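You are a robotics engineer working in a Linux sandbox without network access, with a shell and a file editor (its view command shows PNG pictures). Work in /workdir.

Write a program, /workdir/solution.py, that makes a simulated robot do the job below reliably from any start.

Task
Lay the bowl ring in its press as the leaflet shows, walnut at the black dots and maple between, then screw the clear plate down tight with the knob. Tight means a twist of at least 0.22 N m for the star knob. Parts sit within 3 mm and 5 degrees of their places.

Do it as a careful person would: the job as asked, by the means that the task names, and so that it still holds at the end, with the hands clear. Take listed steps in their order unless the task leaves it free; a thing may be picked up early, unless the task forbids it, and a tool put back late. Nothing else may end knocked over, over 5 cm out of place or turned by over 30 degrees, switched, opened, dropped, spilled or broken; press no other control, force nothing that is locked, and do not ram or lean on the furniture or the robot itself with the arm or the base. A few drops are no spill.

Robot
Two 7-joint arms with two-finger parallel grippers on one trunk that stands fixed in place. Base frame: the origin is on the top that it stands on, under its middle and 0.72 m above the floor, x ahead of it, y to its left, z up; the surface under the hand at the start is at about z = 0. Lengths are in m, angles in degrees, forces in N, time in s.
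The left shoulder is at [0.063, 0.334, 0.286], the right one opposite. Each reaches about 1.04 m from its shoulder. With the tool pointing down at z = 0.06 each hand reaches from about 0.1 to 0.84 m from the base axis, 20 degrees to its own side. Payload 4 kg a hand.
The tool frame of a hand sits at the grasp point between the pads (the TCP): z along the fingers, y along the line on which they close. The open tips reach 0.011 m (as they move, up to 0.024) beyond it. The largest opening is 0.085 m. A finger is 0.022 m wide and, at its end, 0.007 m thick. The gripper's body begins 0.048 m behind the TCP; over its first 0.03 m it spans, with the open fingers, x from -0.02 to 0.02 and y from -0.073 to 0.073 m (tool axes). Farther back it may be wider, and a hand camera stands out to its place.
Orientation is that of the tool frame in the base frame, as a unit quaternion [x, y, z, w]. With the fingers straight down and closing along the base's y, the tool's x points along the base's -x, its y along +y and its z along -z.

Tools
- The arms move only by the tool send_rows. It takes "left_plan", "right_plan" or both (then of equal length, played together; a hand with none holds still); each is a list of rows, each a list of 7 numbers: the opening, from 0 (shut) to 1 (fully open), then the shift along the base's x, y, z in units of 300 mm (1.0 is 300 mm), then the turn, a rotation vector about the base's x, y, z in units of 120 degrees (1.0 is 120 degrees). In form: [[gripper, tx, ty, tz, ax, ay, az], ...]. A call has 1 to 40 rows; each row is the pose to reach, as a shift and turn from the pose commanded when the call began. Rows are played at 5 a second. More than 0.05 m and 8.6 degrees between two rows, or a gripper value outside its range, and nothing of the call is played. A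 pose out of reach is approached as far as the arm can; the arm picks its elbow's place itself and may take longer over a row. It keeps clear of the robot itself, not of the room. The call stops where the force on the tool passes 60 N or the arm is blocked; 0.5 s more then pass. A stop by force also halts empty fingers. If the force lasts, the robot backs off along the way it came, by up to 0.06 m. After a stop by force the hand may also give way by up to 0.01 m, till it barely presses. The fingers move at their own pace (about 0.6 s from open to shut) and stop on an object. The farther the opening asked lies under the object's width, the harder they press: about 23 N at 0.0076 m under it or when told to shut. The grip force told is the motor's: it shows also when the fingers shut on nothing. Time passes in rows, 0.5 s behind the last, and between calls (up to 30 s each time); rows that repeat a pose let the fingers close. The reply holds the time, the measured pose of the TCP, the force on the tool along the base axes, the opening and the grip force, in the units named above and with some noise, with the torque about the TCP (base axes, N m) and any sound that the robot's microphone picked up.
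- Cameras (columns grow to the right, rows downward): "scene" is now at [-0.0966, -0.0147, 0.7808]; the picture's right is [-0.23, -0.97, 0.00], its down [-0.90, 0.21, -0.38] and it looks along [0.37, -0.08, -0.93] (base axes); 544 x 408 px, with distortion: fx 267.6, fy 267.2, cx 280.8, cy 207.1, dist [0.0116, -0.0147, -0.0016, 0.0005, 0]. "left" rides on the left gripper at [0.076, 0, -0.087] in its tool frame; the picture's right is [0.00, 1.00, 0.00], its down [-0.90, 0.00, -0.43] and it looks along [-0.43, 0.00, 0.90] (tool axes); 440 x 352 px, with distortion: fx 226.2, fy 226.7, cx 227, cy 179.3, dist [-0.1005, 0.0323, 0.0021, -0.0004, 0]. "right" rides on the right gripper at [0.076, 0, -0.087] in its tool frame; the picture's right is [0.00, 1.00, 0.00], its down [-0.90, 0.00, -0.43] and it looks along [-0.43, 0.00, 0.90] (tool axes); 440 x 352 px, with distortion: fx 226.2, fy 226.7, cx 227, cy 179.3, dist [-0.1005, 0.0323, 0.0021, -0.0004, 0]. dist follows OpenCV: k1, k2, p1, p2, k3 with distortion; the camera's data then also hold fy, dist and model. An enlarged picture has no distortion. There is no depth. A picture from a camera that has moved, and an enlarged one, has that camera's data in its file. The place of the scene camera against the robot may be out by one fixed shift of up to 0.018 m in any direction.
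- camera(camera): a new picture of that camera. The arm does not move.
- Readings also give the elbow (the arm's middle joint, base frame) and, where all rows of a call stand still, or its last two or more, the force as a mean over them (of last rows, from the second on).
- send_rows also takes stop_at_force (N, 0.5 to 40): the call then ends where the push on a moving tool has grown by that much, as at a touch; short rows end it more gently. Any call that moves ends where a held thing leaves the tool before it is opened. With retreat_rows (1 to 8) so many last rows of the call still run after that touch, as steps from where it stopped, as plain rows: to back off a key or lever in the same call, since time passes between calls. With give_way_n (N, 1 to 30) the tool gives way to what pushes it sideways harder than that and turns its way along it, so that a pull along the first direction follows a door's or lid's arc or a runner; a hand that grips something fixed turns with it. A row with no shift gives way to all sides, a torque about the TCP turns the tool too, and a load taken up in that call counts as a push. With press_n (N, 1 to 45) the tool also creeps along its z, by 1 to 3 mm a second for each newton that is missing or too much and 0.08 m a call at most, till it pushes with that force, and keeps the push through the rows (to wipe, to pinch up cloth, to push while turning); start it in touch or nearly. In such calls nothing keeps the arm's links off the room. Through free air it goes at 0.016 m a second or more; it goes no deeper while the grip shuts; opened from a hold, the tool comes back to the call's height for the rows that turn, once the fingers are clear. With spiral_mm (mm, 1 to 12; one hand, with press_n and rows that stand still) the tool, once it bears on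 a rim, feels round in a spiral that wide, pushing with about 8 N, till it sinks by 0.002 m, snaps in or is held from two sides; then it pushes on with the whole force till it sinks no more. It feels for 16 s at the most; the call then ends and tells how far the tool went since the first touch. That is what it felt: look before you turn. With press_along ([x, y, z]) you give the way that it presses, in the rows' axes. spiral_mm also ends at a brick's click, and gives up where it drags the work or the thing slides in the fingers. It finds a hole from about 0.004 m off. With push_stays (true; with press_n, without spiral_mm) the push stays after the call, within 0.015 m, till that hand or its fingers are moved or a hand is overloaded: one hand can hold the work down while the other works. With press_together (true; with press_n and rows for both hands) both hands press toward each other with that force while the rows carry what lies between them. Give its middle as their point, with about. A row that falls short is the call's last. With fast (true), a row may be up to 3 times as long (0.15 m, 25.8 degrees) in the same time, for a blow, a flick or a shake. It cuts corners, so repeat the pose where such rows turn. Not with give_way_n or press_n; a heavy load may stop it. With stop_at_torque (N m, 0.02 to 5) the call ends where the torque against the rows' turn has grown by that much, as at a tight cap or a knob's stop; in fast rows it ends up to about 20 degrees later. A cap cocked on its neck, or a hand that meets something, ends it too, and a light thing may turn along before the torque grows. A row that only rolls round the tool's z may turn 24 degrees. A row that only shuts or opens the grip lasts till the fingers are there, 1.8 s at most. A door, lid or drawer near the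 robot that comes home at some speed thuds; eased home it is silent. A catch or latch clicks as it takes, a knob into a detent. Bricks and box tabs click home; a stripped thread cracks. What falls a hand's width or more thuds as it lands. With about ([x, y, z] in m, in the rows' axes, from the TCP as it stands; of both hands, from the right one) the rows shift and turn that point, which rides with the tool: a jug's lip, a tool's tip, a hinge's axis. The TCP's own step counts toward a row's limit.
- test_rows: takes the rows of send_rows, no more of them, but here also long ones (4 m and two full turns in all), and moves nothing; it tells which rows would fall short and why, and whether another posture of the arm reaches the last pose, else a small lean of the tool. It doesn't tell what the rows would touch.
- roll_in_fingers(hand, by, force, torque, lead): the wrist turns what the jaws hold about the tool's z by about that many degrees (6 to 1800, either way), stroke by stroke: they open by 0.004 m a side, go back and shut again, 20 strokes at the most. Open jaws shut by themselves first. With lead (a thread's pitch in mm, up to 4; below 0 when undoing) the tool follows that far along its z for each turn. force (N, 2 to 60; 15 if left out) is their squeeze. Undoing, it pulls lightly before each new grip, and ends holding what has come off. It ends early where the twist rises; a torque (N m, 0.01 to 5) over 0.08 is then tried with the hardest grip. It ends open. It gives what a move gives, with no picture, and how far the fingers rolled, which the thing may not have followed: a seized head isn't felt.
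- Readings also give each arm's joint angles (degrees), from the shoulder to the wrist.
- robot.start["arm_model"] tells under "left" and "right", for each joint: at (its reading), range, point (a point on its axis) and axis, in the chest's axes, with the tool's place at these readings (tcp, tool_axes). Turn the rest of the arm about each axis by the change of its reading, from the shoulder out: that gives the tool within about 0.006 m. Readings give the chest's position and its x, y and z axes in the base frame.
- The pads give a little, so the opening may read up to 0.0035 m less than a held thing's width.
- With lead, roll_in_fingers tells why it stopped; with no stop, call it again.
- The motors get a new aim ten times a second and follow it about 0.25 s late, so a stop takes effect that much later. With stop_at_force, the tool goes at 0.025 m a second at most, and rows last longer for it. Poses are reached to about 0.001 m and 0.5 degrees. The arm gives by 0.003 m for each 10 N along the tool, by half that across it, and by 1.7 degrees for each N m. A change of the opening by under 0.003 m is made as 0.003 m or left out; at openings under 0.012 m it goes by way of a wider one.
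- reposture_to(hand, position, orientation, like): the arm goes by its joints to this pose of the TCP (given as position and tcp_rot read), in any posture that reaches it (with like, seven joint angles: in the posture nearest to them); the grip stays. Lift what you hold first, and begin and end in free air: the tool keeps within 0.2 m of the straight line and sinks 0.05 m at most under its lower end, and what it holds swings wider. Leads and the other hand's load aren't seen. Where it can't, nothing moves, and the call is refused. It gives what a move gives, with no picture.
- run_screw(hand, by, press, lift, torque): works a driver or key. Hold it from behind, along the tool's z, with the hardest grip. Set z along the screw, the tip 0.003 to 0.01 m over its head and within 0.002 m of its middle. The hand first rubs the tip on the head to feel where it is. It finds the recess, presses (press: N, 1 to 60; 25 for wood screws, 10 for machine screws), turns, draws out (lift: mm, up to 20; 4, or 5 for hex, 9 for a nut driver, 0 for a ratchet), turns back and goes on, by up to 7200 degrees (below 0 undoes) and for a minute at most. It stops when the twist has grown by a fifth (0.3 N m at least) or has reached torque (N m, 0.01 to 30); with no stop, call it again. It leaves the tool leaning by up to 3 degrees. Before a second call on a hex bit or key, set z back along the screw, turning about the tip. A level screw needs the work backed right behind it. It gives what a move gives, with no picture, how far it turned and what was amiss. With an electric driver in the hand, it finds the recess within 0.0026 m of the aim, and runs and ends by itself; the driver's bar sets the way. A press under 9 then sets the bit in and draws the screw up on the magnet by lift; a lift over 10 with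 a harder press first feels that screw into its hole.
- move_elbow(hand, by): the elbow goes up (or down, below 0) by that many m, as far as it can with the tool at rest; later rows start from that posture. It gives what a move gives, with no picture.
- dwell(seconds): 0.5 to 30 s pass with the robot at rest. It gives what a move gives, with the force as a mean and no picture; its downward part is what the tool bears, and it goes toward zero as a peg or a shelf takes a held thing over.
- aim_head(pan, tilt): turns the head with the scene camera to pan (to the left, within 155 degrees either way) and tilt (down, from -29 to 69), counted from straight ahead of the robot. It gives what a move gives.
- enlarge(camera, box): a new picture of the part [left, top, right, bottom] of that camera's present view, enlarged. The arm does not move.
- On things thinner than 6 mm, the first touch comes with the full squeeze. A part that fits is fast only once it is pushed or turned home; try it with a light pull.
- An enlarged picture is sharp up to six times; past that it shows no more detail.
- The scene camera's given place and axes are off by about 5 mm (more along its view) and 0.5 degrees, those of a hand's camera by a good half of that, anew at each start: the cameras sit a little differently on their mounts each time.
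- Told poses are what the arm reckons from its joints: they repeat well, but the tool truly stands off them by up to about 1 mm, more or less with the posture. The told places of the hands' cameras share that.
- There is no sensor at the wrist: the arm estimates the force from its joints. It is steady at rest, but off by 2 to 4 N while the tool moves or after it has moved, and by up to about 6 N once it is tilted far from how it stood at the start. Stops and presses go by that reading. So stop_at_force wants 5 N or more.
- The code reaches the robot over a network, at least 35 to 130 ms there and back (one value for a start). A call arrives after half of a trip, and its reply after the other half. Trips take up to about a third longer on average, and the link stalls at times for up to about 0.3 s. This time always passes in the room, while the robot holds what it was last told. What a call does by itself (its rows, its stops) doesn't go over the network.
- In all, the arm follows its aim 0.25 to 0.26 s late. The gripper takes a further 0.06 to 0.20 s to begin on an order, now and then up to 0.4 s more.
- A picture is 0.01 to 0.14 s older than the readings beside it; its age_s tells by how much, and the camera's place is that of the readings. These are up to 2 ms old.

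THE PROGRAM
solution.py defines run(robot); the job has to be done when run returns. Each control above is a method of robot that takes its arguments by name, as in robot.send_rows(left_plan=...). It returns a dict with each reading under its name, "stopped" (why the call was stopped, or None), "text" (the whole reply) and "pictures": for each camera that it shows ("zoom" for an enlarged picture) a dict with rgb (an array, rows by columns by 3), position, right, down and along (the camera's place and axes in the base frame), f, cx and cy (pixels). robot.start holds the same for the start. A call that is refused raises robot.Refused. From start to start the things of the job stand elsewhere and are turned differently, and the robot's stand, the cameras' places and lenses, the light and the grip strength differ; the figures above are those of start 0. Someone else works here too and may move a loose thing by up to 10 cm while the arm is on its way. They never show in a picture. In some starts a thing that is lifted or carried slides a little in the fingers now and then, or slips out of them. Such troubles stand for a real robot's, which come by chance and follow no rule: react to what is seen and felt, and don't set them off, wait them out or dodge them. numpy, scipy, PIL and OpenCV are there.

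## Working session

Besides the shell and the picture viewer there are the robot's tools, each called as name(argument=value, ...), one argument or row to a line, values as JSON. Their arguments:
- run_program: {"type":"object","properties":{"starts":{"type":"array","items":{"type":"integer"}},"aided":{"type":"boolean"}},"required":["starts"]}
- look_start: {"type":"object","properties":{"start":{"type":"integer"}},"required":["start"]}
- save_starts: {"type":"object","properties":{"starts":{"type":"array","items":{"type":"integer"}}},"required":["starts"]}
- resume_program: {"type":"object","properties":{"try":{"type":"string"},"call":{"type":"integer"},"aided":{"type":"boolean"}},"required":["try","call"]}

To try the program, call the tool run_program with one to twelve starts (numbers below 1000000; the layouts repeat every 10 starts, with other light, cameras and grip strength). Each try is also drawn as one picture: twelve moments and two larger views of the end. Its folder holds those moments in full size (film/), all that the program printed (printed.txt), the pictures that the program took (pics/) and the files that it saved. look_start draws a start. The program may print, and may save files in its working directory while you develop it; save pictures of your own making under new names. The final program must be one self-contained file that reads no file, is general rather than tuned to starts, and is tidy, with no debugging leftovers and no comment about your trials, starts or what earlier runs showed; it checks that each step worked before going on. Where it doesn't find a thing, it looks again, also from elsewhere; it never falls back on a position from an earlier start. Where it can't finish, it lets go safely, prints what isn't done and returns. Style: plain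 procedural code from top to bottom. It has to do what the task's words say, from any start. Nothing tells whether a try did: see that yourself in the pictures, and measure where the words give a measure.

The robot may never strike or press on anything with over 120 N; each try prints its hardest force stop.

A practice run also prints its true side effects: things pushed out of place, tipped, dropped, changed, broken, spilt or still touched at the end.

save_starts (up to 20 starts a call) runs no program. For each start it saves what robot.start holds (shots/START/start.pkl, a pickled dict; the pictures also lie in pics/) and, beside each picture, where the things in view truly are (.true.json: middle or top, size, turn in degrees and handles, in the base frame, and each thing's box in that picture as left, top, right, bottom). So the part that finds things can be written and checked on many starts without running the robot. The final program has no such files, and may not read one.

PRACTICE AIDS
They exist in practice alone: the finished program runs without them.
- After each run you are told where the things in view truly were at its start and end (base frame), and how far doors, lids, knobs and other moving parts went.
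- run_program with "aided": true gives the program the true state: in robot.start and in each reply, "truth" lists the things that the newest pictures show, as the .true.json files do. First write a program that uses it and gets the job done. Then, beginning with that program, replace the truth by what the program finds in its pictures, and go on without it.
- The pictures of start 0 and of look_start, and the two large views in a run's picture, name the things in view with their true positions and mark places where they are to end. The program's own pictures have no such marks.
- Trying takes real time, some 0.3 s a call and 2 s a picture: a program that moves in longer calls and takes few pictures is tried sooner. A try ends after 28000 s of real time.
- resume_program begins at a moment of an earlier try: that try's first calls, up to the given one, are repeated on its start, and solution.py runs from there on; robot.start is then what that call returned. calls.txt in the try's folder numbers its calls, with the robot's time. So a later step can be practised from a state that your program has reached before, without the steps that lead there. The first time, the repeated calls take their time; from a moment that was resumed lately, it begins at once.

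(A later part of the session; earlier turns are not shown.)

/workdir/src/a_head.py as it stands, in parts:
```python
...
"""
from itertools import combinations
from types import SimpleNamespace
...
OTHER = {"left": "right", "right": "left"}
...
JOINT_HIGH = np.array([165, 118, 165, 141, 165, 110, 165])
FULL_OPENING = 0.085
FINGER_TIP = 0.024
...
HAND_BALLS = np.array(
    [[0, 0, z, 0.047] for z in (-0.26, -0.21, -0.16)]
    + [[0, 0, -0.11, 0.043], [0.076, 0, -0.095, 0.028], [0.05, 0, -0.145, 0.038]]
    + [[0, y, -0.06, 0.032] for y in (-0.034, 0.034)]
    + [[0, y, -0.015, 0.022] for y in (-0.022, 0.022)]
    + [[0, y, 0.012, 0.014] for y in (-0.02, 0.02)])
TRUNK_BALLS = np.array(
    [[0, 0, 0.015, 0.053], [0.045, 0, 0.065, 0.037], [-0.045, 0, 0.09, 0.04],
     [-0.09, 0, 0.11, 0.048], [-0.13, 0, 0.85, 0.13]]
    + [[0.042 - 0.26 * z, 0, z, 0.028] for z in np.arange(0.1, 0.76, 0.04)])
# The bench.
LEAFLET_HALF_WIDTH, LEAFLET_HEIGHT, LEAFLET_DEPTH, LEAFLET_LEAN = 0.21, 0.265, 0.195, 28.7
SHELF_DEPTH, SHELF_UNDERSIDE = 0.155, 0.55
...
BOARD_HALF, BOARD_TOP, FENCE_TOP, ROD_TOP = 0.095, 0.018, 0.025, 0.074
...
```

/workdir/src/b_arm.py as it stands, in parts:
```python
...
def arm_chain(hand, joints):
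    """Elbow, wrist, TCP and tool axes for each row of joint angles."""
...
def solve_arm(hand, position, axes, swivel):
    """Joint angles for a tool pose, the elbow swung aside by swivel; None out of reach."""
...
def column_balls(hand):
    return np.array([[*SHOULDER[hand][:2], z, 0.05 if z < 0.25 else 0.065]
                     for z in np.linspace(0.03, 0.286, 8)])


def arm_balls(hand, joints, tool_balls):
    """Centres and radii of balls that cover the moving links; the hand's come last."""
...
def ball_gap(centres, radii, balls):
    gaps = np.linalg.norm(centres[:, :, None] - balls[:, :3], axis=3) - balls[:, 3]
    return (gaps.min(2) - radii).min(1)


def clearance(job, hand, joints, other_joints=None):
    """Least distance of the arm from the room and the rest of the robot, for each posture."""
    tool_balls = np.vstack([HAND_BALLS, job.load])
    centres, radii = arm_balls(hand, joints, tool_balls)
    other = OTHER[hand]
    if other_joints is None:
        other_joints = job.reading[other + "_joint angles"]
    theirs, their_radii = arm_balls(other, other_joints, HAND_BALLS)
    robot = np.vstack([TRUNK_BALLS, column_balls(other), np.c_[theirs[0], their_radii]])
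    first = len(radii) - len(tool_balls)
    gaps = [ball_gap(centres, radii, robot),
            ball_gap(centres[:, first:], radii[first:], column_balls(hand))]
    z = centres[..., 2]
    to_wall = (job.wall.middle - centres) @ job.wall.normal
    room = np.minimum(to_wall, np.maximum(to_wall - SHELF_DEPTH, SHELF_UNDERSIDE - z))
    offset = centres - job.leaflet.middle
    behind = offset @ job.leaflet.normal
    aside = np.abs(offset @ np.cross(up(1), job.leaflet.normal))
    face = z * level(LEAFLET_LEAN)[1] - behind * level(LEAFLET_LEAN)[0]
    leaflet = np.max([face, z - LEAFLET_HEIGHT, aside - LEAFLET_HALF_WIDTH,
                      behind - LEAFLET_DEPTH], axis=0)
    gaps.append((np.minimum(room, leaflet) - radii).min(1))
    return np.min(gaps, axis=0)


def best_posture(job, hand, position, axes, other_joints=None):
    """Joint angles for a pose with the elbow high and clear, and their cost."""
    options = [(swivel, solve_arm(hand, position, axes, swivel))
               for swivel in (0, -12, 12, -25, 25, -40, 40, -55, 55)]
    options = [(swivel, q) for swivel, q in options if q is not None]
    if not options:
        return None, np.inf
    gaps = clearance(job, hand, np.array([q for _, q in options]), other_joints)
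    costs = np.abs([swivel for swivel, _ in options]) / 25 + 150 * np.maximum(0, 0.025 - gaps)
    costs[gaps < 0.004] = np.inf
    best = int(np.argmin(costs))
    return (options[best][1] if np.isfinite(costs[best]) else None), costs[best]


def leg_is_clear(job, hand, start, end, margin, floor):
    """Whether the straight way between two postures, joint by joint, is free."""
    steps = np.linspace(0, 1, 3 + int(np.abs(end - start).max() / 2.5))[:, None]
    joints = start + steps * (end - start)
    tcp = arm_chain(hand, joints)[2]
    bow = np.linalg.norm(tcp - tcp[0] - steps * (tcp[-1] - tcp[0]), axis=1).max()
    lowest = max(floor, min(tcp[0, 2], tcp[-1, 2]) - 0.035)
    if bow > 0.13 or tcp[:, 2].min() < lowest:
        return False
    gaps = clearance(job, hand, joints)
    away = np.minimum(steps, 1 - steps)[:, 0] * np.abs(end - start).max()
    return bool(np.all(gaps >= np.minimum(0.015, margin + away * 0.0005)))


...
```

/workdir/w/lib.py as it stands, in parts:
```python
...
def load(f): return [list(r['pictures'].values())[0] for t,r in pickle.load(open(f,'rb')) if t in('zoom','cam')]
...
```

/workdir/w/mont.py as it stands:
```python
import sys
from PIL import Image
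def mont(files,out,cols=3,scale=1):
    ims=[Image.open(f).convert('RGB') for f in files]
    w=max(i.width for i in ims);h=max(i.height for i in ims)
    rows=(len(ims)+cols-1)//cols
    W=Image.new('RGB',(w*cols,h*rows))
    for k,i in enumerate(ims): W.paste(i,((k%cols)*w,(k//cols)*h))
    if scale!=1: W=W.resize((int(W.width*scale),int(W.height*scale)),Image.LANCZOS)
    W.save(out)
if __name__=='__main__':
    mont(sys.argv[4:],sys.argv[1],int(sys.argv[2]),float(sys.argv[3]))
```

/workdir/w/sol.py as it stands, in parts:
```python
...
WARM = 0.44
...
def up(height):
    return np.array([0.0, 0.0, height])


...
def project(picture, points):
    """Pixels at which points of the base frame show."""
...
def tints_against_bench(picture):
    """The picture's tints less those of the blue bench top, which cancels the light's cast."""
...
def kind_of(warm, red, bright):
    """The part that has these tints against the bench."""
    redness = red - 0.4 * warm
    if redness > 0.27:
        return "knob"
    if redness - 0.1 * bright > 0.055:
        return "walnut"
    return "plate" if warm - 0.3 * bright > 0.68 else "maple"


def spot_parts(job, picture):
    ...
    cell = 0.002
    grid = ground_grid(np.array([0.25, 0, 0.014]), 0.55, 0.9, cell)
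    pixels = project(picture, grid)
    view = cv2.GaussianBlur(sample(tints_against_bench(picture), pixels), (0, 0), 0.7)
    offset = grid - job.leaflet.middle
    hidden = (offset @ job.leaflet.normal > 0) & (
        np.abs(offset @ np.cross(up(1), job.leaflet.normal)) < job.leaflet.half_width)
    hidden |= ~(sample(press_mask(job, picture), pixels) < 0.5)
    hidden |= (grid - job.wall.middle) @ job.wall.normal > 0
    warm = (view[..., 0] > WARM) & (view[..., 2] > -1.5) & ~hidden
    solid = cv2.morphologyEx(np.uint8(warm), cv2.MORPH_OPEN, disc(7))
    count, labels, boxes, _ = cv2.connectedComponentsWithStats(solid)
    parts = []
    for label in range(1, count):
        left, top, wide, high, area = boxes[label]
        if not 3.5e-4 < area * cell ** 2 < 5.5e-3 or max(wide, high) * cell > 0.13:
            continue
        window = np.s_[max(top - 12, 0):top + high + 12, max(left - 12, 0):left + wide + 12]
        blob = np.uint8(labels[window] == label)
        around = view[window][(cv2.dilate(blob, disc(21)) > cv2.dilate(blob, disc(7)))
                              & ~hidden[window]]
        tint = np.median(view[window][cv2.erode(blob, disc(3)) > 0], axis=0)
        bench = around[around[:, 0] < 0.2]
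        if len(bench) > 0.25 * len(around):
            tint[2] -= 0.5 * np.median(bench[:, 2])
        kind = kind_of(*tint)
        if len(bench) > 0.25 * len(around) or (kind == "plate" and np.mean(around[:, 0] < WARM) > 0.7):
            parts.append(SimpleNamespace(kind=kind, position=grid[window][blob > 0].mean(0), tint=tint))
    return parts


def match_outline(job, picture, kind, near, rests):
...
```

View /workdir/start0/pics/000_scene.png

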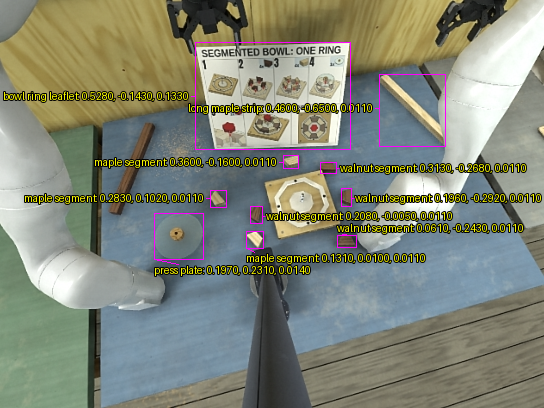

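```bash
cd /workdir; python3 - <<'E'
import json,glob,pickle
import numpy as np
for s in range(10):
    things={}
    for f in sorted(glob.glob(f'shots/{s}/pics/*.true.json')):
        d=json.load(open(f))
        if s==0 and 'scene' in f: print(json.dumps(d)[:900])
        L=d if isinstance(d,list) else d.get('things',d)
        for t in L:
            things[t['name']]=t
    print(s,[(n,[round(x,3) for x in (t.get('middle') or t.get('top'))[:2]],t.get('turn')) for n,t in things.items()])
E
cat runs/010_start5/printed.txt | head -40; ls runs/010_start5
```

```text
{"time_s": 0.0, "things": [{"name": "walnut segment", "centre": [0.196, -0.292, 0.011], "size": [0.052, 0.028, 0.022], "yaw": 161.0, "tilt": 0, "foot_top_z": [0.0, 0.022], "box": [341, 188, 351, 206]}, {"name": "walnut segment", "centre": [0.061, -0.243, 0.011], "size": [0.052, 0.028, 0.022], "yaw": 77.0, "tilt": 0, "foot_top_z": [0.0, 0.022], "box": [337, 235, 356, 247]}, {"name": "maple segment", "centre": [0.131, 0.01, 0.011], "size": [0.052, 0.028, 0.022], "yaw": 30.0, "tilt": 0, "foot_top_z": [0.0, 0.022], "box": [246, 231, 263, 248]}, {"name": "walnut segment", "centre": [0.208, -0.005, 0.011], "size": [0.052, 0.028, 0.022], "yaw": 155.0, "tilt": 0, "foot_top_z": [0.0, 0.022], "box": [250, 206, 262, 223]}, {"name": "maple segment", "centre": [0.36, -0.16, 0.011], "size": [0.052, 0.028, 0.022], "yaw": -85.0, "tilt": 0, "foot_top_z": [0.0, 0.022], "box": [283, 155, 298, 168]}, {"name
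   #1 repos 8.8s l [0.0301, 0.7497, 0.25] [-1.3, 1.1, 0.6] 0.0853 0.0 [-93, 18, 1, 95, 0, 66, 4]
   #2 send_ 10.4s r [0.3751, 0.0268, 0.3141] [-0.1, -0.3, 0.0] 0.0461 0.1 [48, 23, 0, 75, 0, 81, 131]
   #3 repos 21.9s r [0.3571, 0.0347, 0.1254] [-2.5, -0.2, 1.1] 0.0464 0.1 [51, 33, 1, 97, -1, 49, -80]
   #4 enlarge 
   #5 enlarge 
   #6 send_ 23.4s r [0.3572, 0.0352, 0.0547] [-1.0, -2.3, -0.4] 0.0461 0.0 [51, 40, 1, 100, -1, 39, -80]
   #7 send_ 25.1s r [0.357, 0.0348, 0.0396] [-2.2, -2.4, 2.6] 0.0464 0.1 [51, 41, 1, 101, -1, 36, -80] stopped in row 2 (right hand): the force on the tool changed by as much as was asked; the commanded pose now lies on the row's line, as far along as the tool got
   #8 send_ 27.1s r [0.3578, 0.0354, 0.0416] [-1.9, -3.8, 7.4] 0.0281 30.5 [51, 41, 1, 101, -1, 37, -80]
   #9 send_ 28.7s r [0.357, 0.0357, 0.1254] [-2.8, -0.6, -0.1] 0.0281 30.5 [52, 33, 2, 97, -1, 49, -80]
   #10 enlarge 
   #11 repos 33.3s r [0.2599, 0.1501, 0.125] [-2.6, -4.0, 0.4] 0.0281 29.5 [68, 38, 1, 86, 0, 54, -156]
   #12 enlarge 
   #13 send_ 35.0s r [0.2603, 0.1496, 0.0801] [-2.0, -1.0, 1.8] 0.0281 30.4 [68, 42, 1, 89, -1, 48, -156]
   #14 enlarge 
   #15 send_ 36.2s r [0.2603, 0.1497, 0.0801] [-1.9, -1.0, 1.7] 0.0281 30.4 [68, 42, 1, 89, -1, 48, -156]
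   #16 send_ 37.3s r [0.2603, 0.1497, 0.0802] [-2.0, -0.9, 1.6] 0.0281 30.8 [68, 42, 1, 89, -1, 48, -156]
   #17 send_ 38.5s r [0.2603, 0.1497, 0.0802] [-2.0, -1.0, 1.4] 0.0281 30.5 [68, 42, 1, 89, -1, 48, -156]
   #18 send_ 40.4s r [0.2602, 0.15, 0.0596] [-1.7, -2.7, 1.3] 0.0281 30.6 [68, 44, 1, 89, -1, 45, -156] stopped in row 2 (right hand): the force on the tool changed by as much as was asked; the commanded pose now lies on the row's line, as far along as the tool got
   #19 enlarge 
   #20 enlarge 
   #21 send_ 42.0s r [0.2602, 0.15, 0.0595] [-1.7, -2.6, 1.3] 0.0339 0.0 [68, 44, 1, 89, -1, 45, -156]
   #22 send_ 43.3s r [0.2604, 0.1498, 0.1256] [-1.1, -0.6, -0.9] 0.0339 0.0 [68, 38, 2, 86, -1, 54, -155]
   #23 enlarge 
   #24 send_ 44.9s r [0.2604, 0.1498, 0.1253] [-0.9, -0.7, -0.9] 0.0461 0.1 [68, 38, 2, 86, -1, 54, -155]
   #25 repos 52.8s r [0.446, -0.1197, 0.125] [-3.6, -1.0, -0.6] 0.0461 0.2 [27, 30, -1, 103, 0, 46, -14]
   #26 enlarge 
   #27 enlarge 
   #28 send_ 54.3s r [0.4461, -0.1198, 0.0541] [-3.1, -1.6, 1.0] 0.0461 0.0 [27, 37, -1, 106, 0, 35, -14]
   #29 send_ 55.7s r [0.4459, -0.1202, 0.0339] [-3.1, 0.0, 0.6] 0.0461 0.0 [27, 40, 0, 107, 0, 32, -14]
   #30 send_ 57.1s r [0.4458, -0.1202, 0.0339] [-2.9, 0.2, 1.0] 0.0281 24.8 [27, 40, 0, 107, 0, 32, -14]
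   #31 send_ 58.6s r [0.4459, -0.12, 0.1254] [-2.3, -2.9, -0.6] 0.0281 25.1 [27, 30, -1, 103, 0, 46, -14]
   #32 enlarge 
   #33 repos 61.8s r [0.3103, 0.1006, 0.1252] [-0.8, -2.7, 1.5] 0.0281 24.6 [60, 36, 0, 91, 0, 52, -59]
   #34 enlarge 
   #35 send_ 63.4s r [0.3103, 0.1001, 0.08] [-2.0, -1.0, 2.3] 0.0281 24.5 [60, 40, 0, 93, 0, 45, -59]
   #36 enlarge 
   #37 send_ 64.6s r [0.3104, 0.1002, 0.0801] [-2.0, -1.0, 2.5] 0.0281 25.1 [60, 40, 0, 93, 0, 45, -59]
   #38 send_ 65.8s r [0.3104, 0.1002, 0.0801] [-1.8, -1.1, 2.7] 0.0281 24.9 [60, 40, 0, 93, 0, 45, -59]
   #39 send_ 66.9s r [0.3104, 0.1002, 0.0801] [-2.1, -1.0, 2.6] 0.0281 25.0 [60, 40, 0, 93, 0, 45, -59]
   #40 send_ 68.8s r [0.3099, 0.1003, 0.0515] [-3.9, -3.4, 9.5] 0.0281 24.8 [60, 42, 0, 94, 0, 42, -58]
calls.txt
film
film.png
log.pkl
pics
printed.txt
solution.pyTraceback (most recent call last):
  File "<stdin>", line 11, in <module>
TypeError: 'NoneType' object is not subscriptable
```

```bash
cd /workdir; python3 - <<'E'
import json,glob,pickle
import numpy as np
for s in range(10):
    things={}
    for ss in (s,s+10):
      for f in sorted(glob.glob(f'shots/{ss}/pics/*.true.json')):
        d=json.load(open(f))
        for t in d['things']:
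            c=t.get('centre') or t.get('top')
            things[(t['name'],round(c[0],2),round(c[1],2))]=t
    print(s,len(things))
    print('   ',[(k[0].replace(' segment','').replace('bowl ring ',''),t['centre'][0],t['centre'][1],t.get('yaw')) for k,t in sorted(things.items())])
E
cat w/t4.py; cat w/t6.py; cat w/t7.py
```

```text
0 10
    [('leaflet', 0.528, -0.143, -102.0), ('long maple strip', 0.46, -0.65, 18.0), ('maple', 0.131, 0.01, 30.0), ('maple', 0.283, 0.102, -153.0), ('maple', 0.36, -0.16, -85.0), ('press plate', 0.197, 0.231, -89.0), ('walnut', 0.061, -0.243, 77.0), ('walnut', 0.196, -0.292, 161.0), ('walnut', 0.208, -0.005, 155.0), ('walnut', 0.313, -0.268, 72.0)]
1 12
    [('leaflet', 0.62, 0.011, -85.0), ('long walnut strip', 0.57, 0.65, -22.0), ('maple', 0.141, 0.246, 109.0), ('maple', 0.165, 0.037, 1.0), ('maple', 0.281, -0.292, 94.0), ('maple', 0.444, 0.289, 17.0), ('press plate', 0.175, 0.51, -102.0), ('star knob', 0.166, -0.187, 175.0), ('walnut', 0.235, -0.06, -107.0), ('walnut', 0.275, 0.289, 66.0), ('walnut', 0.422, -0.138, 170.0), ('walnut', 0.437, 0.367, 90.0)]
2 11
    [('leaflet', 0.564, -0.321, -90.0), ('long maple strip', 0.51, -0.7, 18.0), ('maple', 0.271, 0.056, -138.0), ('maple', 0.413, -0.322, 45.0), ('maple', 0.423, 0.006, -104.0), ('press plate', 0.239, 0.202, -95.0), ('star knob', 0.178, -0.378, -98.0), ('walnut', 0.1, -0.238, 102.0), ('walnut', 0.107, -0.156, 178.0), ('walnut', 0.388, -0.225, -17.0), ('walnut', 0.483, 0.088, -104.0)]
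3 12
    [('leaflet', 0.467, 0.174, -81.0), ('long walnut strip', 0.42, 0.7, -22.0), ('maple', -0.033, 0.258, -25.0), ('maple', 0.16, 0.412, 119.0), ('maple', 0.277, 0.007, -18.0), ('maple', 0.294, 0.111, 67.0), ('press plate', 0.109, 0.56, -72.0), ('star knob', -0.045, 0.123, -134.0), ('walnut', 0.173, 0.32, 163.0), ('walnut', 0.178, 0.036, 130.0), ('walnut', 0.228, -0.112, 66.0), ('walnut', 0.282, 0.318, -71.0)]
4 11
    [('leaflet', 0.528, 0.162, -81.0), ('long walnut strip', 0.47, 0.65, -22.0), ('maple', 0.032, 0.238, 94.0), ('maple', 0.206, -0.058, -150.0), ('maple', 0.298, 0.357, 119.0), ('press plate', 0.318, 0.475, -89.0), ('star knob', 0.344, 0.035, 123.0), ('walnut', 0.194, 0.371, 156.0), ('walnut', 0.249, 0.021, 83.0), ('walnut', 0.317, -0.208, -96.0), ('walnut', 0.358, 0.141, -116.0)]
5 12
    [('leaflet', 0.622, 0.121, -96.0), ('long walnut strip', 0.57, 0.65, -22.0), ('maple', 0.109, -0.115, -87.0), ('maple', 0.135, 0.232, 1.0), ('maple', 0.154, 0.165, -129.0), ('maple', 0.16, -0.042, -91.0), ('press plate', 0.356, 0.444, 109.0), ('star knob', 0.454, 0.02, 125.0), ('walnut', 0.319, 0.309, 18.0), ('walnut', 0.357, 0.035, 149.0), ('walnut', 0.446, -0.12, -165.0), ('walnut', 0.454, 0.139, 50.0)]
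6 12
    [('leaflet', 0.605, 0.059, -86.0), ('long walnut strip', 0.52, 0.7, -22.0), ('maple', 0.177, -0.159, -79.0), ('maple', 0.374, 0.056, -83.0), ('maple', 0.386, 0.334, -145.0), ('maple', 0.436, 0.247, 79.0), ('press plate', 0.194, 0.606, -71.0), ('star knob', 0.254, 0.047, 135.0), ('walnut', 0.06, 0.241, -172.0), ('walnut', 0.091, -0.071, 4.0), ('walnut', 0.352, 0.404, 45.0), ('walnut', 0.396, 0.145, 92.0)]
7 12
    [('leaflet', 0.608, 0.053, -88.0), ('long walnut strip', 0.57, 0.65, -22.0), ('maple', 0.351, 0.294, -61.0), ('maple', 0.379, -0.165, -23.0), ('maple', 0.458, 0.178, 149.0), ('maple', 0.466, 0.282, -75.0), ('press plate', 0.326, 0.457, -89.0), ('star knob', 0.212, -0.072, 29.0), ('walnut', 0.126, -0.122, -17.0), ('walnut', 0.182, 0.436, -75.0), ('walnut', 0.274, 0.35, 169.0), ('walnut', 0.455, -0.162, 59.0)]
8 10
    [('leaflet', 0.556, -0.362, -84.0), ('long maple strip', 0.51, -0.7, 18.0), ('maple', 0.131, -0.042, -145.0), ('maple', 0.255, -0.595, -19.0), ('maple', 0.339, 0.158, 85.0), ('press plate', 0.207, 0.212, -104.0), ('star knob', 0.323, -0.356, -157.0), ('walnut', 0.202, -0.386, -110.0), ('walnut', 0.394, -0.183, 67.0), ('walnut', 0.445, 0.016, 159.0)]
9 12
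    [('leaflet', 0.505, 0.055, -93.0), ('long walnut strip', 0.47, 0.65, -22.0), ('maple', 0.061, -0.091, -153.0), ('maple', 0.241, 0.403, 61.0), ('maple', 0.348, 0.013, -45.0), ('maple', 0.355, 0.243, -69.0), ('press plate', 0.361, 0.472, -94.0), ('star knob', 0.245, -0.023, -19.0), ('walnut', 0.027, 0.207, -44.0), ('walnut', 0.178, -0.252, -127.0), ('walnut', 0.185, 0.305, 141.0), ('walnut', 0.345, 0.088, -57.0)]
import sys,pickle,json,time; sys.path.insert(0,'w')
from sol import *
from lib import load
np.set_printoptions(precision=3,suppress=True,linewidth=200)
for k in range(20):
    s=pickle.load(open(f'shots/{k}/start.pkl','rb')); pic=s['pictures']['scene']
    t0=time.time(); wall,leaf=find_room(pic); P=find_press(pic)
    t=[t for c in('scene','left','right') for t in json.load(open(f'shots/{k}/pics/000_{c}.true.json'))['things'] if 'leaflet' in t['name']][0]
    n=level(t['yaw']+90); foot=np.array(t['centre'])*[1,1,0]-0.0965*n
    print(k,P,wall and ((wall.middle@wall.normal-P@wall.normal).round(3),heading_of(wall.normal).round()),leaf and ((leaf.middle-foot)[:2],(heading_of(leaf.normal)-heading_of(n)).round(),leaf.half_width.round(3)),round(time.time()-t0,2))
for f,c in (('runs/006_start15/log.pkl',(0.315,0.155,0)),('runs/004_start5/log.pkl',(0.305,0.15,0)),('runs/005_start3/log.pkl',(0.16,0.195,0))):
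    for p in load(f)[:7]:
        d=find_dots(p,np.array(c)); print(None if d is None else (d.mean(0)*1000).round(1),end=' ')
    print()
import sys,pickle,json,time; sys.path.insert(0,'w')
from sol import *
np.set_printoptions(precision=2,suppress=True,linewidth=200)
K={'walnut segment':'walnut','maple segment':'maple','press plate':'plate','star knob':'knob'}
for k in range(20):
    s=pickle.load(open(f'shots/{k}/start.pkl','rb')); pic=s['pictures']['scene']
    job=SimpleNamespace(press=find_press(pic),press_heading=0); job.wall,job.leaflet=find_room(pic)
    tr=[t for t in json.load(open(f'shots/{k}/pics/000_scene.true.json'))['things'] if t['name'] in K]
    t0=time.time(); parts=spot_parts(job,pic); out=[]
    for p in parts:
        d=[np.linalg.norm(p.position[:2]-t['centre'][:2]) for t in tr]; j=int(np.argmin(d)) if d else 0
        if d and d[j]<0.03:
            t=tr.pop(j)
            if K[t['name']]!=p.kind: out.append(f"WRONG {t['name']} {p.kind} {p.tint}")
        else: out.append(f"extra {p.kind} {p.position[:2]} {p.tint}")
    print(k,len(parts),round(time.time()-t0,2),out,'missed',[(t['name'][:5],t['centre'][:2]) for t in tr])
L=pickle.load(open('runs/010_start5/log.pkl','rb'))
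pic=L[0][2]['pictures']['scene']; job=SimpleNamespace(press=np.array([0.31,0.15,0]),press_heading=0); job.wall,job.leaflet=find_room(pic)
tr=[t for t in L[0][2]['truth'] if t['name'] in K]
for i in (4,26,48):
    pic=L[i][2]['pictures']['zoom']
    for p in spot_parts(job,pic):
        t0=time.time();f=locate_part(job,pic,p); t=min(tr,key=lambda t:np.linalg.norm(p.position[:2]-t['centre'][:2]))
        print(i,p.kind,p.tint,t['name'],f and ((f.position[:2]-t['centre'][:2])*1000,wrap(heading_of(f.axes[:,0])-t['yaw']-90).round(1),f.flat,f.fit.round(2)),round(time.time()-t0,2))
R=None
for i,(n,kw,r) in enumerate(L):
    if 'right_position' in r: P=np.array(r['right_position']); R=Rotation.from_quat(r['right_tcp_rot']).as_matrix()
    if i in (10,12,14,19,32,34,36,41,54,56,58,63):
        pic=r['pictures']['zoom']; t0=time.time()
        pic=remounted(pic,np.array([-1.76e-3,-0.31e-3,1.37e-3,0.003,0.0003,0.0005]))
        A=np.c_[R[:,1],np.cross(-R[:,2],R[:,1]),-R[:,2]]
        pose,fit=fit_edges(pic,'maple',(P+R[:,2]*0.025,A),[R[:,0],R[:,2]],R[:,1],0.008)
        print(i,(pose[0]-P)@R*1000,Rotation.from_matrix(pose[1]@A.T).as_rotvec(degrees=True)@R,fit.round(2),round(time.time()-t0,2))
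import sys,pickle,json,time; sys.path.insert(0,'w')
from sol import *
L=pickle.load(open('runs/010_start5/log.pkl','rb'))
ims=[]
for i,(n,kw,r) in enumerate(L):
    if 'right_position' in r: P=np.array(r['right_position']); R=Rotation.from_quat(r['right_tcp_rot']).as_matrix()
    if i in (32,54,58):
        pic=r['pictures']['zoom']
        pic=remounted(pic,np.array([-1.76e-3,-0.31e-3,1.37e-3,0.003,0.0003,0.0005]))
        A=np.c_[R[:,1],np.cross(-R[:,2],R[:,1]),-R[:,2]]
        p0=(P+R[:,2]*0.0227,A)
        pose,fit=fit_edges(pic,'maple',p0,[R[:,0],R[:,2]],R[:,1],0.008)
        S=4; im=cv2.resize((255*(pic['rgb']/255)**0.6).astype(np.uint8),None,fx=S,fy=S,interpolation=cv2.INTER_CUBIC)
        for ps,c in((pose,(255,0,0)),(p0,(0,255,0))):
            for uv in (project(pic,placed(visible_edges('maple',ps,pic['position'])[0],ps))+0.5)*S-0.5: cv2.circle(im,tuple(uv.round().astype(int).tolist()),2,c,-1)
        ims.append(im[70*S:290*S,155*S:305*S])
cv2.imwrite('w/a.png',np.hstack(ims)[...,::-1])
```

```bash
cd /workdir; ls runs/010_start5/pics | head -40; ls runs/003_start5/pics runs/002_start0/pics; python3 w/mont.py w/m0.png 4 0.75 shots/{0,1,2,3,4,5,6,7,8,9}/pics/000_scene.png
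```

```text
000_left.json
000_left.png
000_right.json
000_right.png
000_scene.json
000_scene.png
006_zoom.json
006_zoom.png
007_zoom.json
007_zoom.png
013_zoom.json
013_zoom.png
016_zoom.json
016_zoom.png
018_zoom.json
018_zoom.png
024_zoom.json
024_zoom.png
025_zoom.json
025_zoom.png
028_zoom.json
028_zoom.png
033_zoom.json
033_zoom.png
034_zoom.json
034_zoom.png
040_zoom.json
040_zoom.png
042_zoom.json
042_zoom.png
044_zoom.json
044_zoom.png
050_zoom.json
050_zoom.png
051_zoom.json
051_zoom.png
055_zoom.json
055_zoom.png
059_zoom.json
059_zoom.png
runs/002_start0/pics:
000_left.json
000_left.png
000_right.json
000_right.png
000_scene.json
000_scene.png
001_zoom.json
001_zoom.png
002_zoom.json
002_zoom.png
003_zoom.json
003_zoom.png
004_zoom.json
004_zoom.png
005_zoom.json
005_zoom.png
006_zoom.json
006_zoom.png
007_zoom.json
007_zoom.png

runs/003_start5/pics:
000_left.json
000_left.png
000_right.json
000_right.png
000_scene.json
000_scene.png
```

View /workdir/w/m0.png

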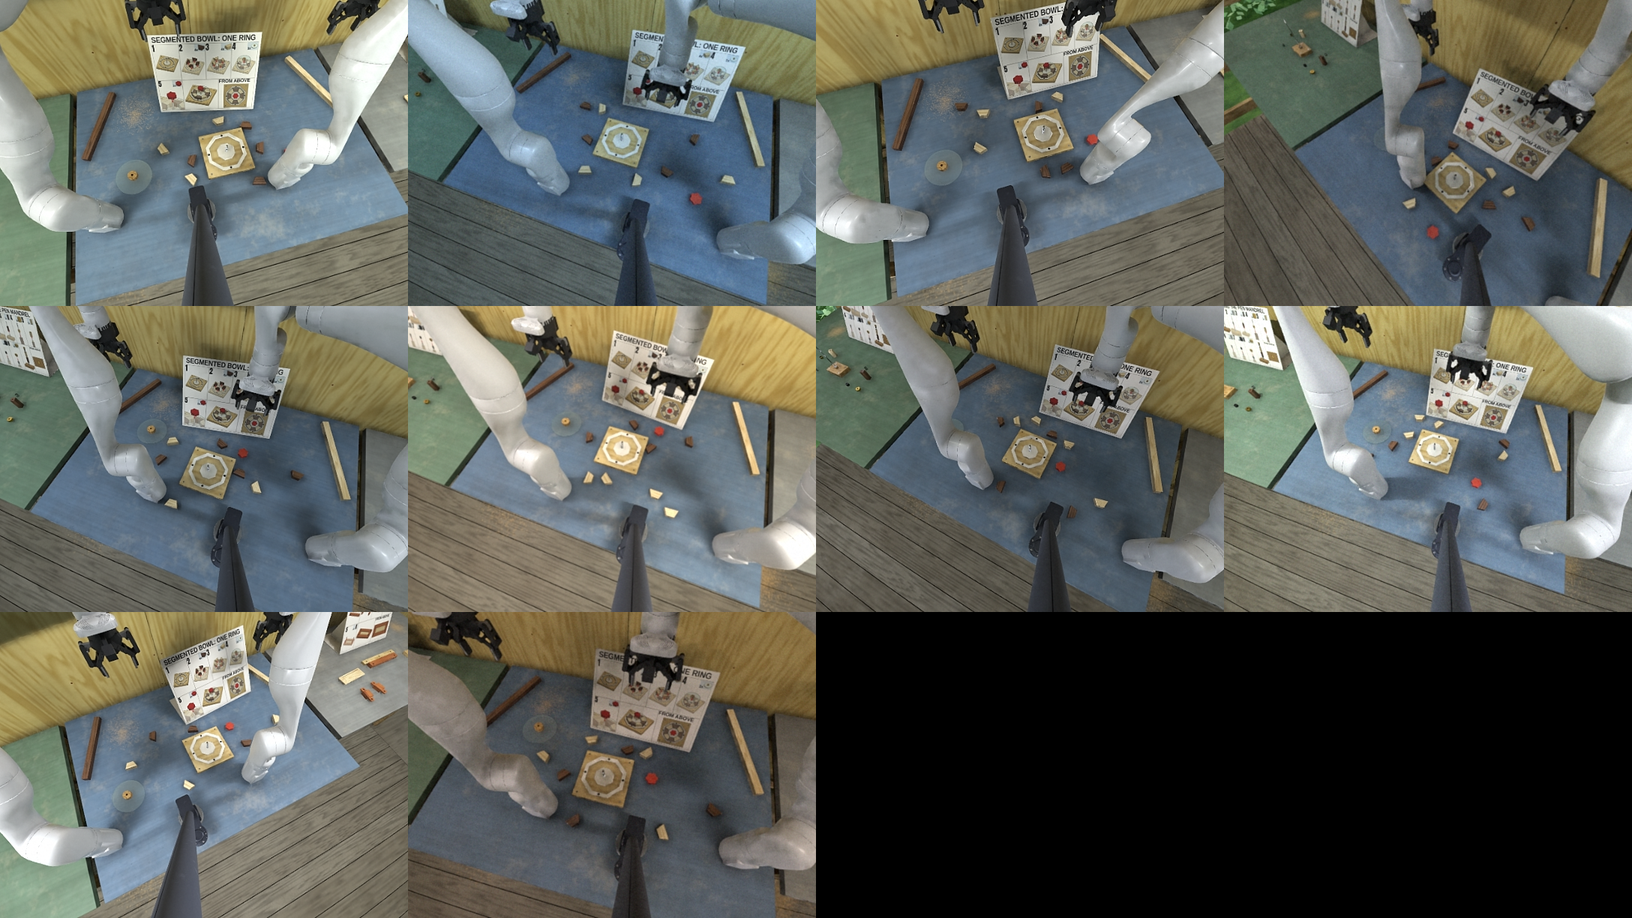

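```bash
cd /workdir; python3 - <<'E'
import re
def sub(f,a,b):
    s=open(f).read(); assert s.count(a)==1,(f,a,s.count(a)); open(f,'w').write(s.replace(a,b))
sub('src/a_head.py',"from itertools import combinations","from itertools import combinations, product")
sub('src/a_head.py',"""    + [[0, 0, -0.11, 0.043], [0.076, 0, -0.095, 0.028], [0.05, 0, -0.145, 0.038]]
""","""    + [[0, 0, -0.11, 0.043], [0.076, 0, -0.095, 0.028], [-0.05, 0, -0.11, 0.033]]
    + [[0.055, y, -0.165, 0.033] for y in (-0.022, 0.022)]
""")
sub('src/a_head.py',"FULL_OPENING = 0.085","""PARKED = np.array([-90, 10, 0, 103, 0, 67, 0.0])
FULL_OPENING = 0.085""")
sub('src/a_head.py',"LEAFLET_HALF_WIDTH, LEAFLET_HEIGHT","BENCH_HALF_WIDTH = 0.58\nLEAFLET_HALF_WIDTH, LEAFLET_HEIGHT")
sub('src/b_arm.py','''def clearance(job, hand, joints, other_joints=None):
    """Least distance of the arm from the room and the rest of the robot, for each posture."""
    tool_balls = np.vstack([HAND_BALLS, job.load])
    centres, radii = arm_balls(hand, joints, tool_balls)
    other = OTHER[hand]
    if other_joints is None:
        other_joints = job.reading[other + "_joint angles"]
    theirs, their_radii = arm_balls(other, other_joints, HAND_BALLS)
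    robot = np.vstack([TRUNK_BALLS, column_balls(other), np.c_[theirs[0], their_radii]])
    first = len(radii) - len(tool_balls)
    gaps = [ball_gap(centres, radii, robot),''','''def clearance(job, hand, joints, other_joints=None):
    """Least distance of the arm from the room and the rest of the robot, for each posture."""
    tool_balls = np.vstack([HAND_BALLS, job.load])
    centres, radii = arm_balls(hand, joints, tool_balls)
    other = OTHER[hand]
    if other_joints is None:
        other_joints = job.reading[other + "_joint angles"]
    theirs, their_radii = arm_balls(other, other_joints, HAND_BALLS)
    fixed = np.vstack([TRUNK_BALLS, column_balls(other), np.c_[theirs[0], their_radii],
                       [*job.press[:2], ROD_TOP - 0.012, 0.012]])
    first = len(radii) - len(tool_balls)
    gaps = [ball_gap(centres, radii, fixed),''')
sub('src/b_arm.py',"aside - LEAFLET_HALF_WIDTH","aside - job.leaflet.half_width")
s=open('src/b_arm.py').read()
a=s.index('def best_posture'); b=s.index('def leg_is_clear')
s=s[:a]+'''def best_posture(job, hand, positions, axes):
    """A posture, elbow high and clear, that serves for all the positions: its angles and cost."""
    best = (None, np.inf)
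    for swivel in (0, -12, 12, -25, 25, -40, 40, -55, 55):
        cost = abs(swivel) / 25
        if cost >= best[1]:
            break
        joints = [solve_arm(hand, position, axes, swivel) for position in np.atleast_2d(positions)]
        if all(q is not None for q in joints) and np.ptp(joints, axis=0).max() < 45:
            gap = clearance(job, hand, np.array(joints), PARKED).min()
            cost += 150 * max(0, 0.025 - gap)
            if gap > 0.004 and cost < best[1]:
                best = (joints[0], cost)
    return best


'''+s[b:]
s=s.replace('''    tcp = arm_chain(hand, joints)[2]
    bow =''','''    _, _, tcp, axes = arm_chain(hand, joints)
    load = tcp[:, 2:] + axes[:, 2] @ job.load[:, :3].T - job.load[:, 3]
    bow =''').replace("if bow > 0.13 or tcp[:, 2].min() < lowest:","if bow > 0.13 or tcp[:, 2].min() < lowest or np.any(load < 0.04):")
open('src/b_arm.py','w').write(s)
E
python3 - <<'E'
import pickle
s=pickle.load(open('/workdir/shots/5/start.pkl','rb'))
print([j['range'] for j in s['arm_model']['left']['joints']] if 'joints' in s['arm_model']['left'] else s['arm_model']['left'])
print({k:(v if k!='rgb' else v.shape) for k,v in s['pictures']['left'].items()})
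L=pickle.load(open('/workdir/runs/010_start5/log.pkl','rb'))
print(L[10][1],{k:(v if k!='rgb' else v.shape) for k,v in L[10][2]['pictures']['zoom'].items()}, L[10][2].keys())
print(L[20][1],{k:(v if k!='rgb' else v.shape) for k,v in L[20][2]['pictures']['zoom'].items()})
print(L[9][2]['text'])
E
```

```text
{'at': [7.64, 10.14, 30.58, 98.29, -5.4, 73.02, -155.91], 'range': [[-175.0, 175.0], [-126.0, 126.0], [-175.0, 175.0], [2.0, 145.0], [-175.0, 175.0], [-117.0, 117.0], [-175.0, 175.0]], 'point': [[0.06, 0.33, -0.1283], [0.0607, 0.3353, 0.0], [0.0983, 0.3367, 0.2071], [0.1374, 0.3259, 0.4137], [0.3218, 0.4016, 0.3523], [0.4143, 0.4428, 0.3214], [0.4144, 0.4426, 0.1539]], 'axis': [[0.0, 0.0, -1.0], [0.1329, 0.9911, 0.0], [0.1744, -0.0234, 0.9844], [-0.382, 0.9198, 0.0895], [0.8729, 0.391, -0.2918], [-0.4089, 0.9126, -0.0005], [0.0004, -0.0003, -1.0]], 'slides': [False, False, False, False, False, False, False], 'tcp': [0.4145, 0.4426, 0.0119], 'tool_axes': [[-1.0, -0.0008, -0.0004], [-0.0008, 1.0, -0.0003], [0.0004, -0.0003, -1.0]]}
{'position': array([0.3382, 0.4433, 0.3842]), 'right': array([-4.e-04,  1.e+00,  3.e-04]), 'down': array([9.016e-01, 1.000e-04, 4.325e-01]), 'along': array([ 4.325e-01,  4.000e-04, -9.016e-01]), 'f': 226.2, 'cx': 227.0, 'cy': 179.3, 'fy': 226.7, 'dist': array([-0.1005,  0.0323,  0.0021, -0.0004,  0.    ]), 'model': 'radial', 'age_s': 0.043, 'rgb': (352, 440, 3)}
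{'camera': 'right', 'box': [117.0, 127.0, 337.0, 303.0]} {'position': array([ 0.4213, -0.0045,  0.2115]), 'right': array([-0.5177, -0.8556, -0.0018]), 'down': array([-0.7738,  0.4674,  0.4276]), 'along': array([-0.365 ,  0.2227, -0.9039]), 'f': 431.9, 'cx': 219.7, 'cy': 103.4, 'age_s': 0.032, 'rgb': (351, 440, 3)} dict_keys(['stopped', 'text', '1.91 times; it has an f, cx and cy of its own', 'truth', 'pictures'])
{'camera': 'scene', 'box': [np.float64(225.90122028597074), np.float64(122.69769130369926), np.float64(345.90122028597074), np.float64(212.69769130369926)]} {'position': array([-0.0934,  0.0237,  0.785 ]), 'right': array([ 0.3348, -0.9423,  0.    ]), 'down': array([-0.8498, -0.302 , -0.4321]), 'along': array([ 0.4072,  0.1447, -0.9018]), 'f': 1188.6, 'cx': 248.9, 'cy': 383.0, 'age_s': 0.033, 'rgb': (410, 544, 3)}
time_s: 28.7
left_position: [0.0302, 0.7496, 0.2501]
left_tcp_rot: [0.707, 0.708, 0.001, 0.001]
left_ft_force: [-1.2, 1.0, 0.3]
left_wrist_torque: [0.03, -0.19, 0.11]
left_width: 0.0853
left_grip_force: 0.0
left_joint angles: [-93.2, 18.4, 1.5, 95.2, -0.6, 66.5, 4.7]
left_elbow: [0.0471, 0.4621, 0.685]
right_position: [0.357, 0.0357, 0.1254]
right_tcp_rot: [0.963, -0.269, 0.001, 0.0]
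right_ft_force: [-2.8, -0.6, -0.1]
right_wrist_torque: [0.08, -0.37, -0.12]
right_width: 0.0281
right_grip_force: 30.5
right_joint angles: [52.3, 33.2, 2.2, 97.0, -1.5, 49.8, -80.7]
right_elbow: [0.205, -0.1508, 0.6379]
right joints allow a turn about the tool's z of: [150.0, -310.0]
chest position: [-0.0001, -0.0001, 0.2859]
chest axes: [[1.0, 0.0, 0.0], [0.0, 1.0, 0.0], [0.0, 0.0, 1.0]]
head pan, tilt: [19.6, 64.4]
```

```bash
cd /workdir; python3 - <<'E'
def sub(f,a,b):
    s=open(f).read(); assert s.count(a)==1,(f,a,s.count(a)); open(f,'w').write(s.replace(a,b))
f='src/e_parts.py'
sub(f,'''return "plate" if warm - 0.3 * bright > 0.68 else "maple"''','''return "plate" if warm > 0.76 and warm - 0.3 * bright > 0.68 else "maple"''')
sub(f,'''    hidden |= (grid - job.wall.middle) @ job.wall.normal > 0
''','''    hidden |= (grid - job.wall.middle) @ job.wall.normal > -0.02
    hidden |= np.abs((grid - job.press) @ np.cross(up(1), job.wall.normal)) > BENCH_HALF_WIDTH
''')
sub(f,'''        kind = kind_of(*tint)
        if len(bench) > 0.25 * len(around) or (kind == "plate" and np.mean(around[:, 0] < WARM) > 0.7):
            parts.append(SimpleNamespace(kind=kind, position=grid[window][blob > 0].mean(0), tint=tint))
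''','''        kind = kind_of(*tint)
        on_bench = len(bench) > 0.25 * len(around)
        on_plate = kind == "plate" and np.mean(around[:, 0] < WARM) > 0.7
        if (on_bench or on_plate) and tint[0] > WARM + 0.05 and tint[2] > -1.1:
            parts.append(SimpleNamespace(kind=kind, position=grid[window][blob > 0].mean(0), tint=tint))
''')
E
cat src/[a-e]_*.py > w/sol.py; python3 w/t6.py 2>&1 | head -20 | cut -c1-330
```

```text
0 8 0.1 [] missed []
1 9 0.06 [] missed [('press', [0.175, 0.51])]
2 9 0.06 [] missed []
3 8 0.06 [] missed [('press', [0.109, 0.56])]
4 9 0.06 [] missed []
5 9 0.06 [] missed [('maple', [0.109, -0.115])]
6 9 0.06 [] missed [('press', [0.194, 0.606])]
7 9 0.06 [] missed []
8 8 0.06 [] missed []
9 11 0.06 ['extra maple [0.2  0.55] [ 0.49  0.21 -0.05]'] missed []
10 8 0.05 [] missed []
11 9 0.06 [] missed [('press', [0.175, 0.51])]
12 9 0.06 [] missed []
13 8 0.06 [] missed [('maple', [0.16, 0.412]), ('press', [0.109, 0.56])]
14 9 0.05 [] missed []
15 10 0.06 [] missed []
16 9 0.05 [] missed [('press', [0.194, 0.606])]
17 9 0.05 [] missed [('walnu', [0.182, 0.436])]
18 8 0.05 [] missed []
19 8 0.05 [] missed [('maple', [0.241, 0.403]), ('press', [0.361, 0.472])]
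```

```bash
cd /workdir; cat > w/t8.py <<'E'
import sys,pickle,json,time; sys.path.insert(0,'w')
from sol import *
np.set_printoptions(precision=2,suppress=True,linewidth=200)
ims=[]
for k,c in ((5,(0.109,-0.115)),(13,(0.16,0.412)),(17,(0.182,0.436)),(19,(0.241,0.403)),(19,(0.361,0.472)),(9,(0.2,0.55))):
    s=pickle.load(open(f'shots/{k}/start.pkl','rb')); pic=s['pictures']['scene']
    T=tints_against_bench(pic); u,v=project(pic,np.array([*c,0.02])).round().astype(int)
    w=T[v-3:v+4,u-3:u+4].reshape(-1,3); print(k,np.median(w[w[:,0]>np.median(w[:,0])],axis=0))
    ims.append(cv2.resize(pic['rgb'][v-25:v+25,u-25:u+25],None,fx=5,fy=5,interpolation=cv2.INTER_CUBIC))
cv2.imwrite('w/a.png',np.hstack(ims)[...,::-1])
E
python3 w/t8.py
```

```text
5 [0.5  0.14 0.63]
13 [0.39 0.18 0.17]
17 [0.36 0.17 0.31]
19 [0.32 0.16 0.22]
19 [0.31 0.16 0.47]
9 [ 0.51  0.22 -0.11]
```

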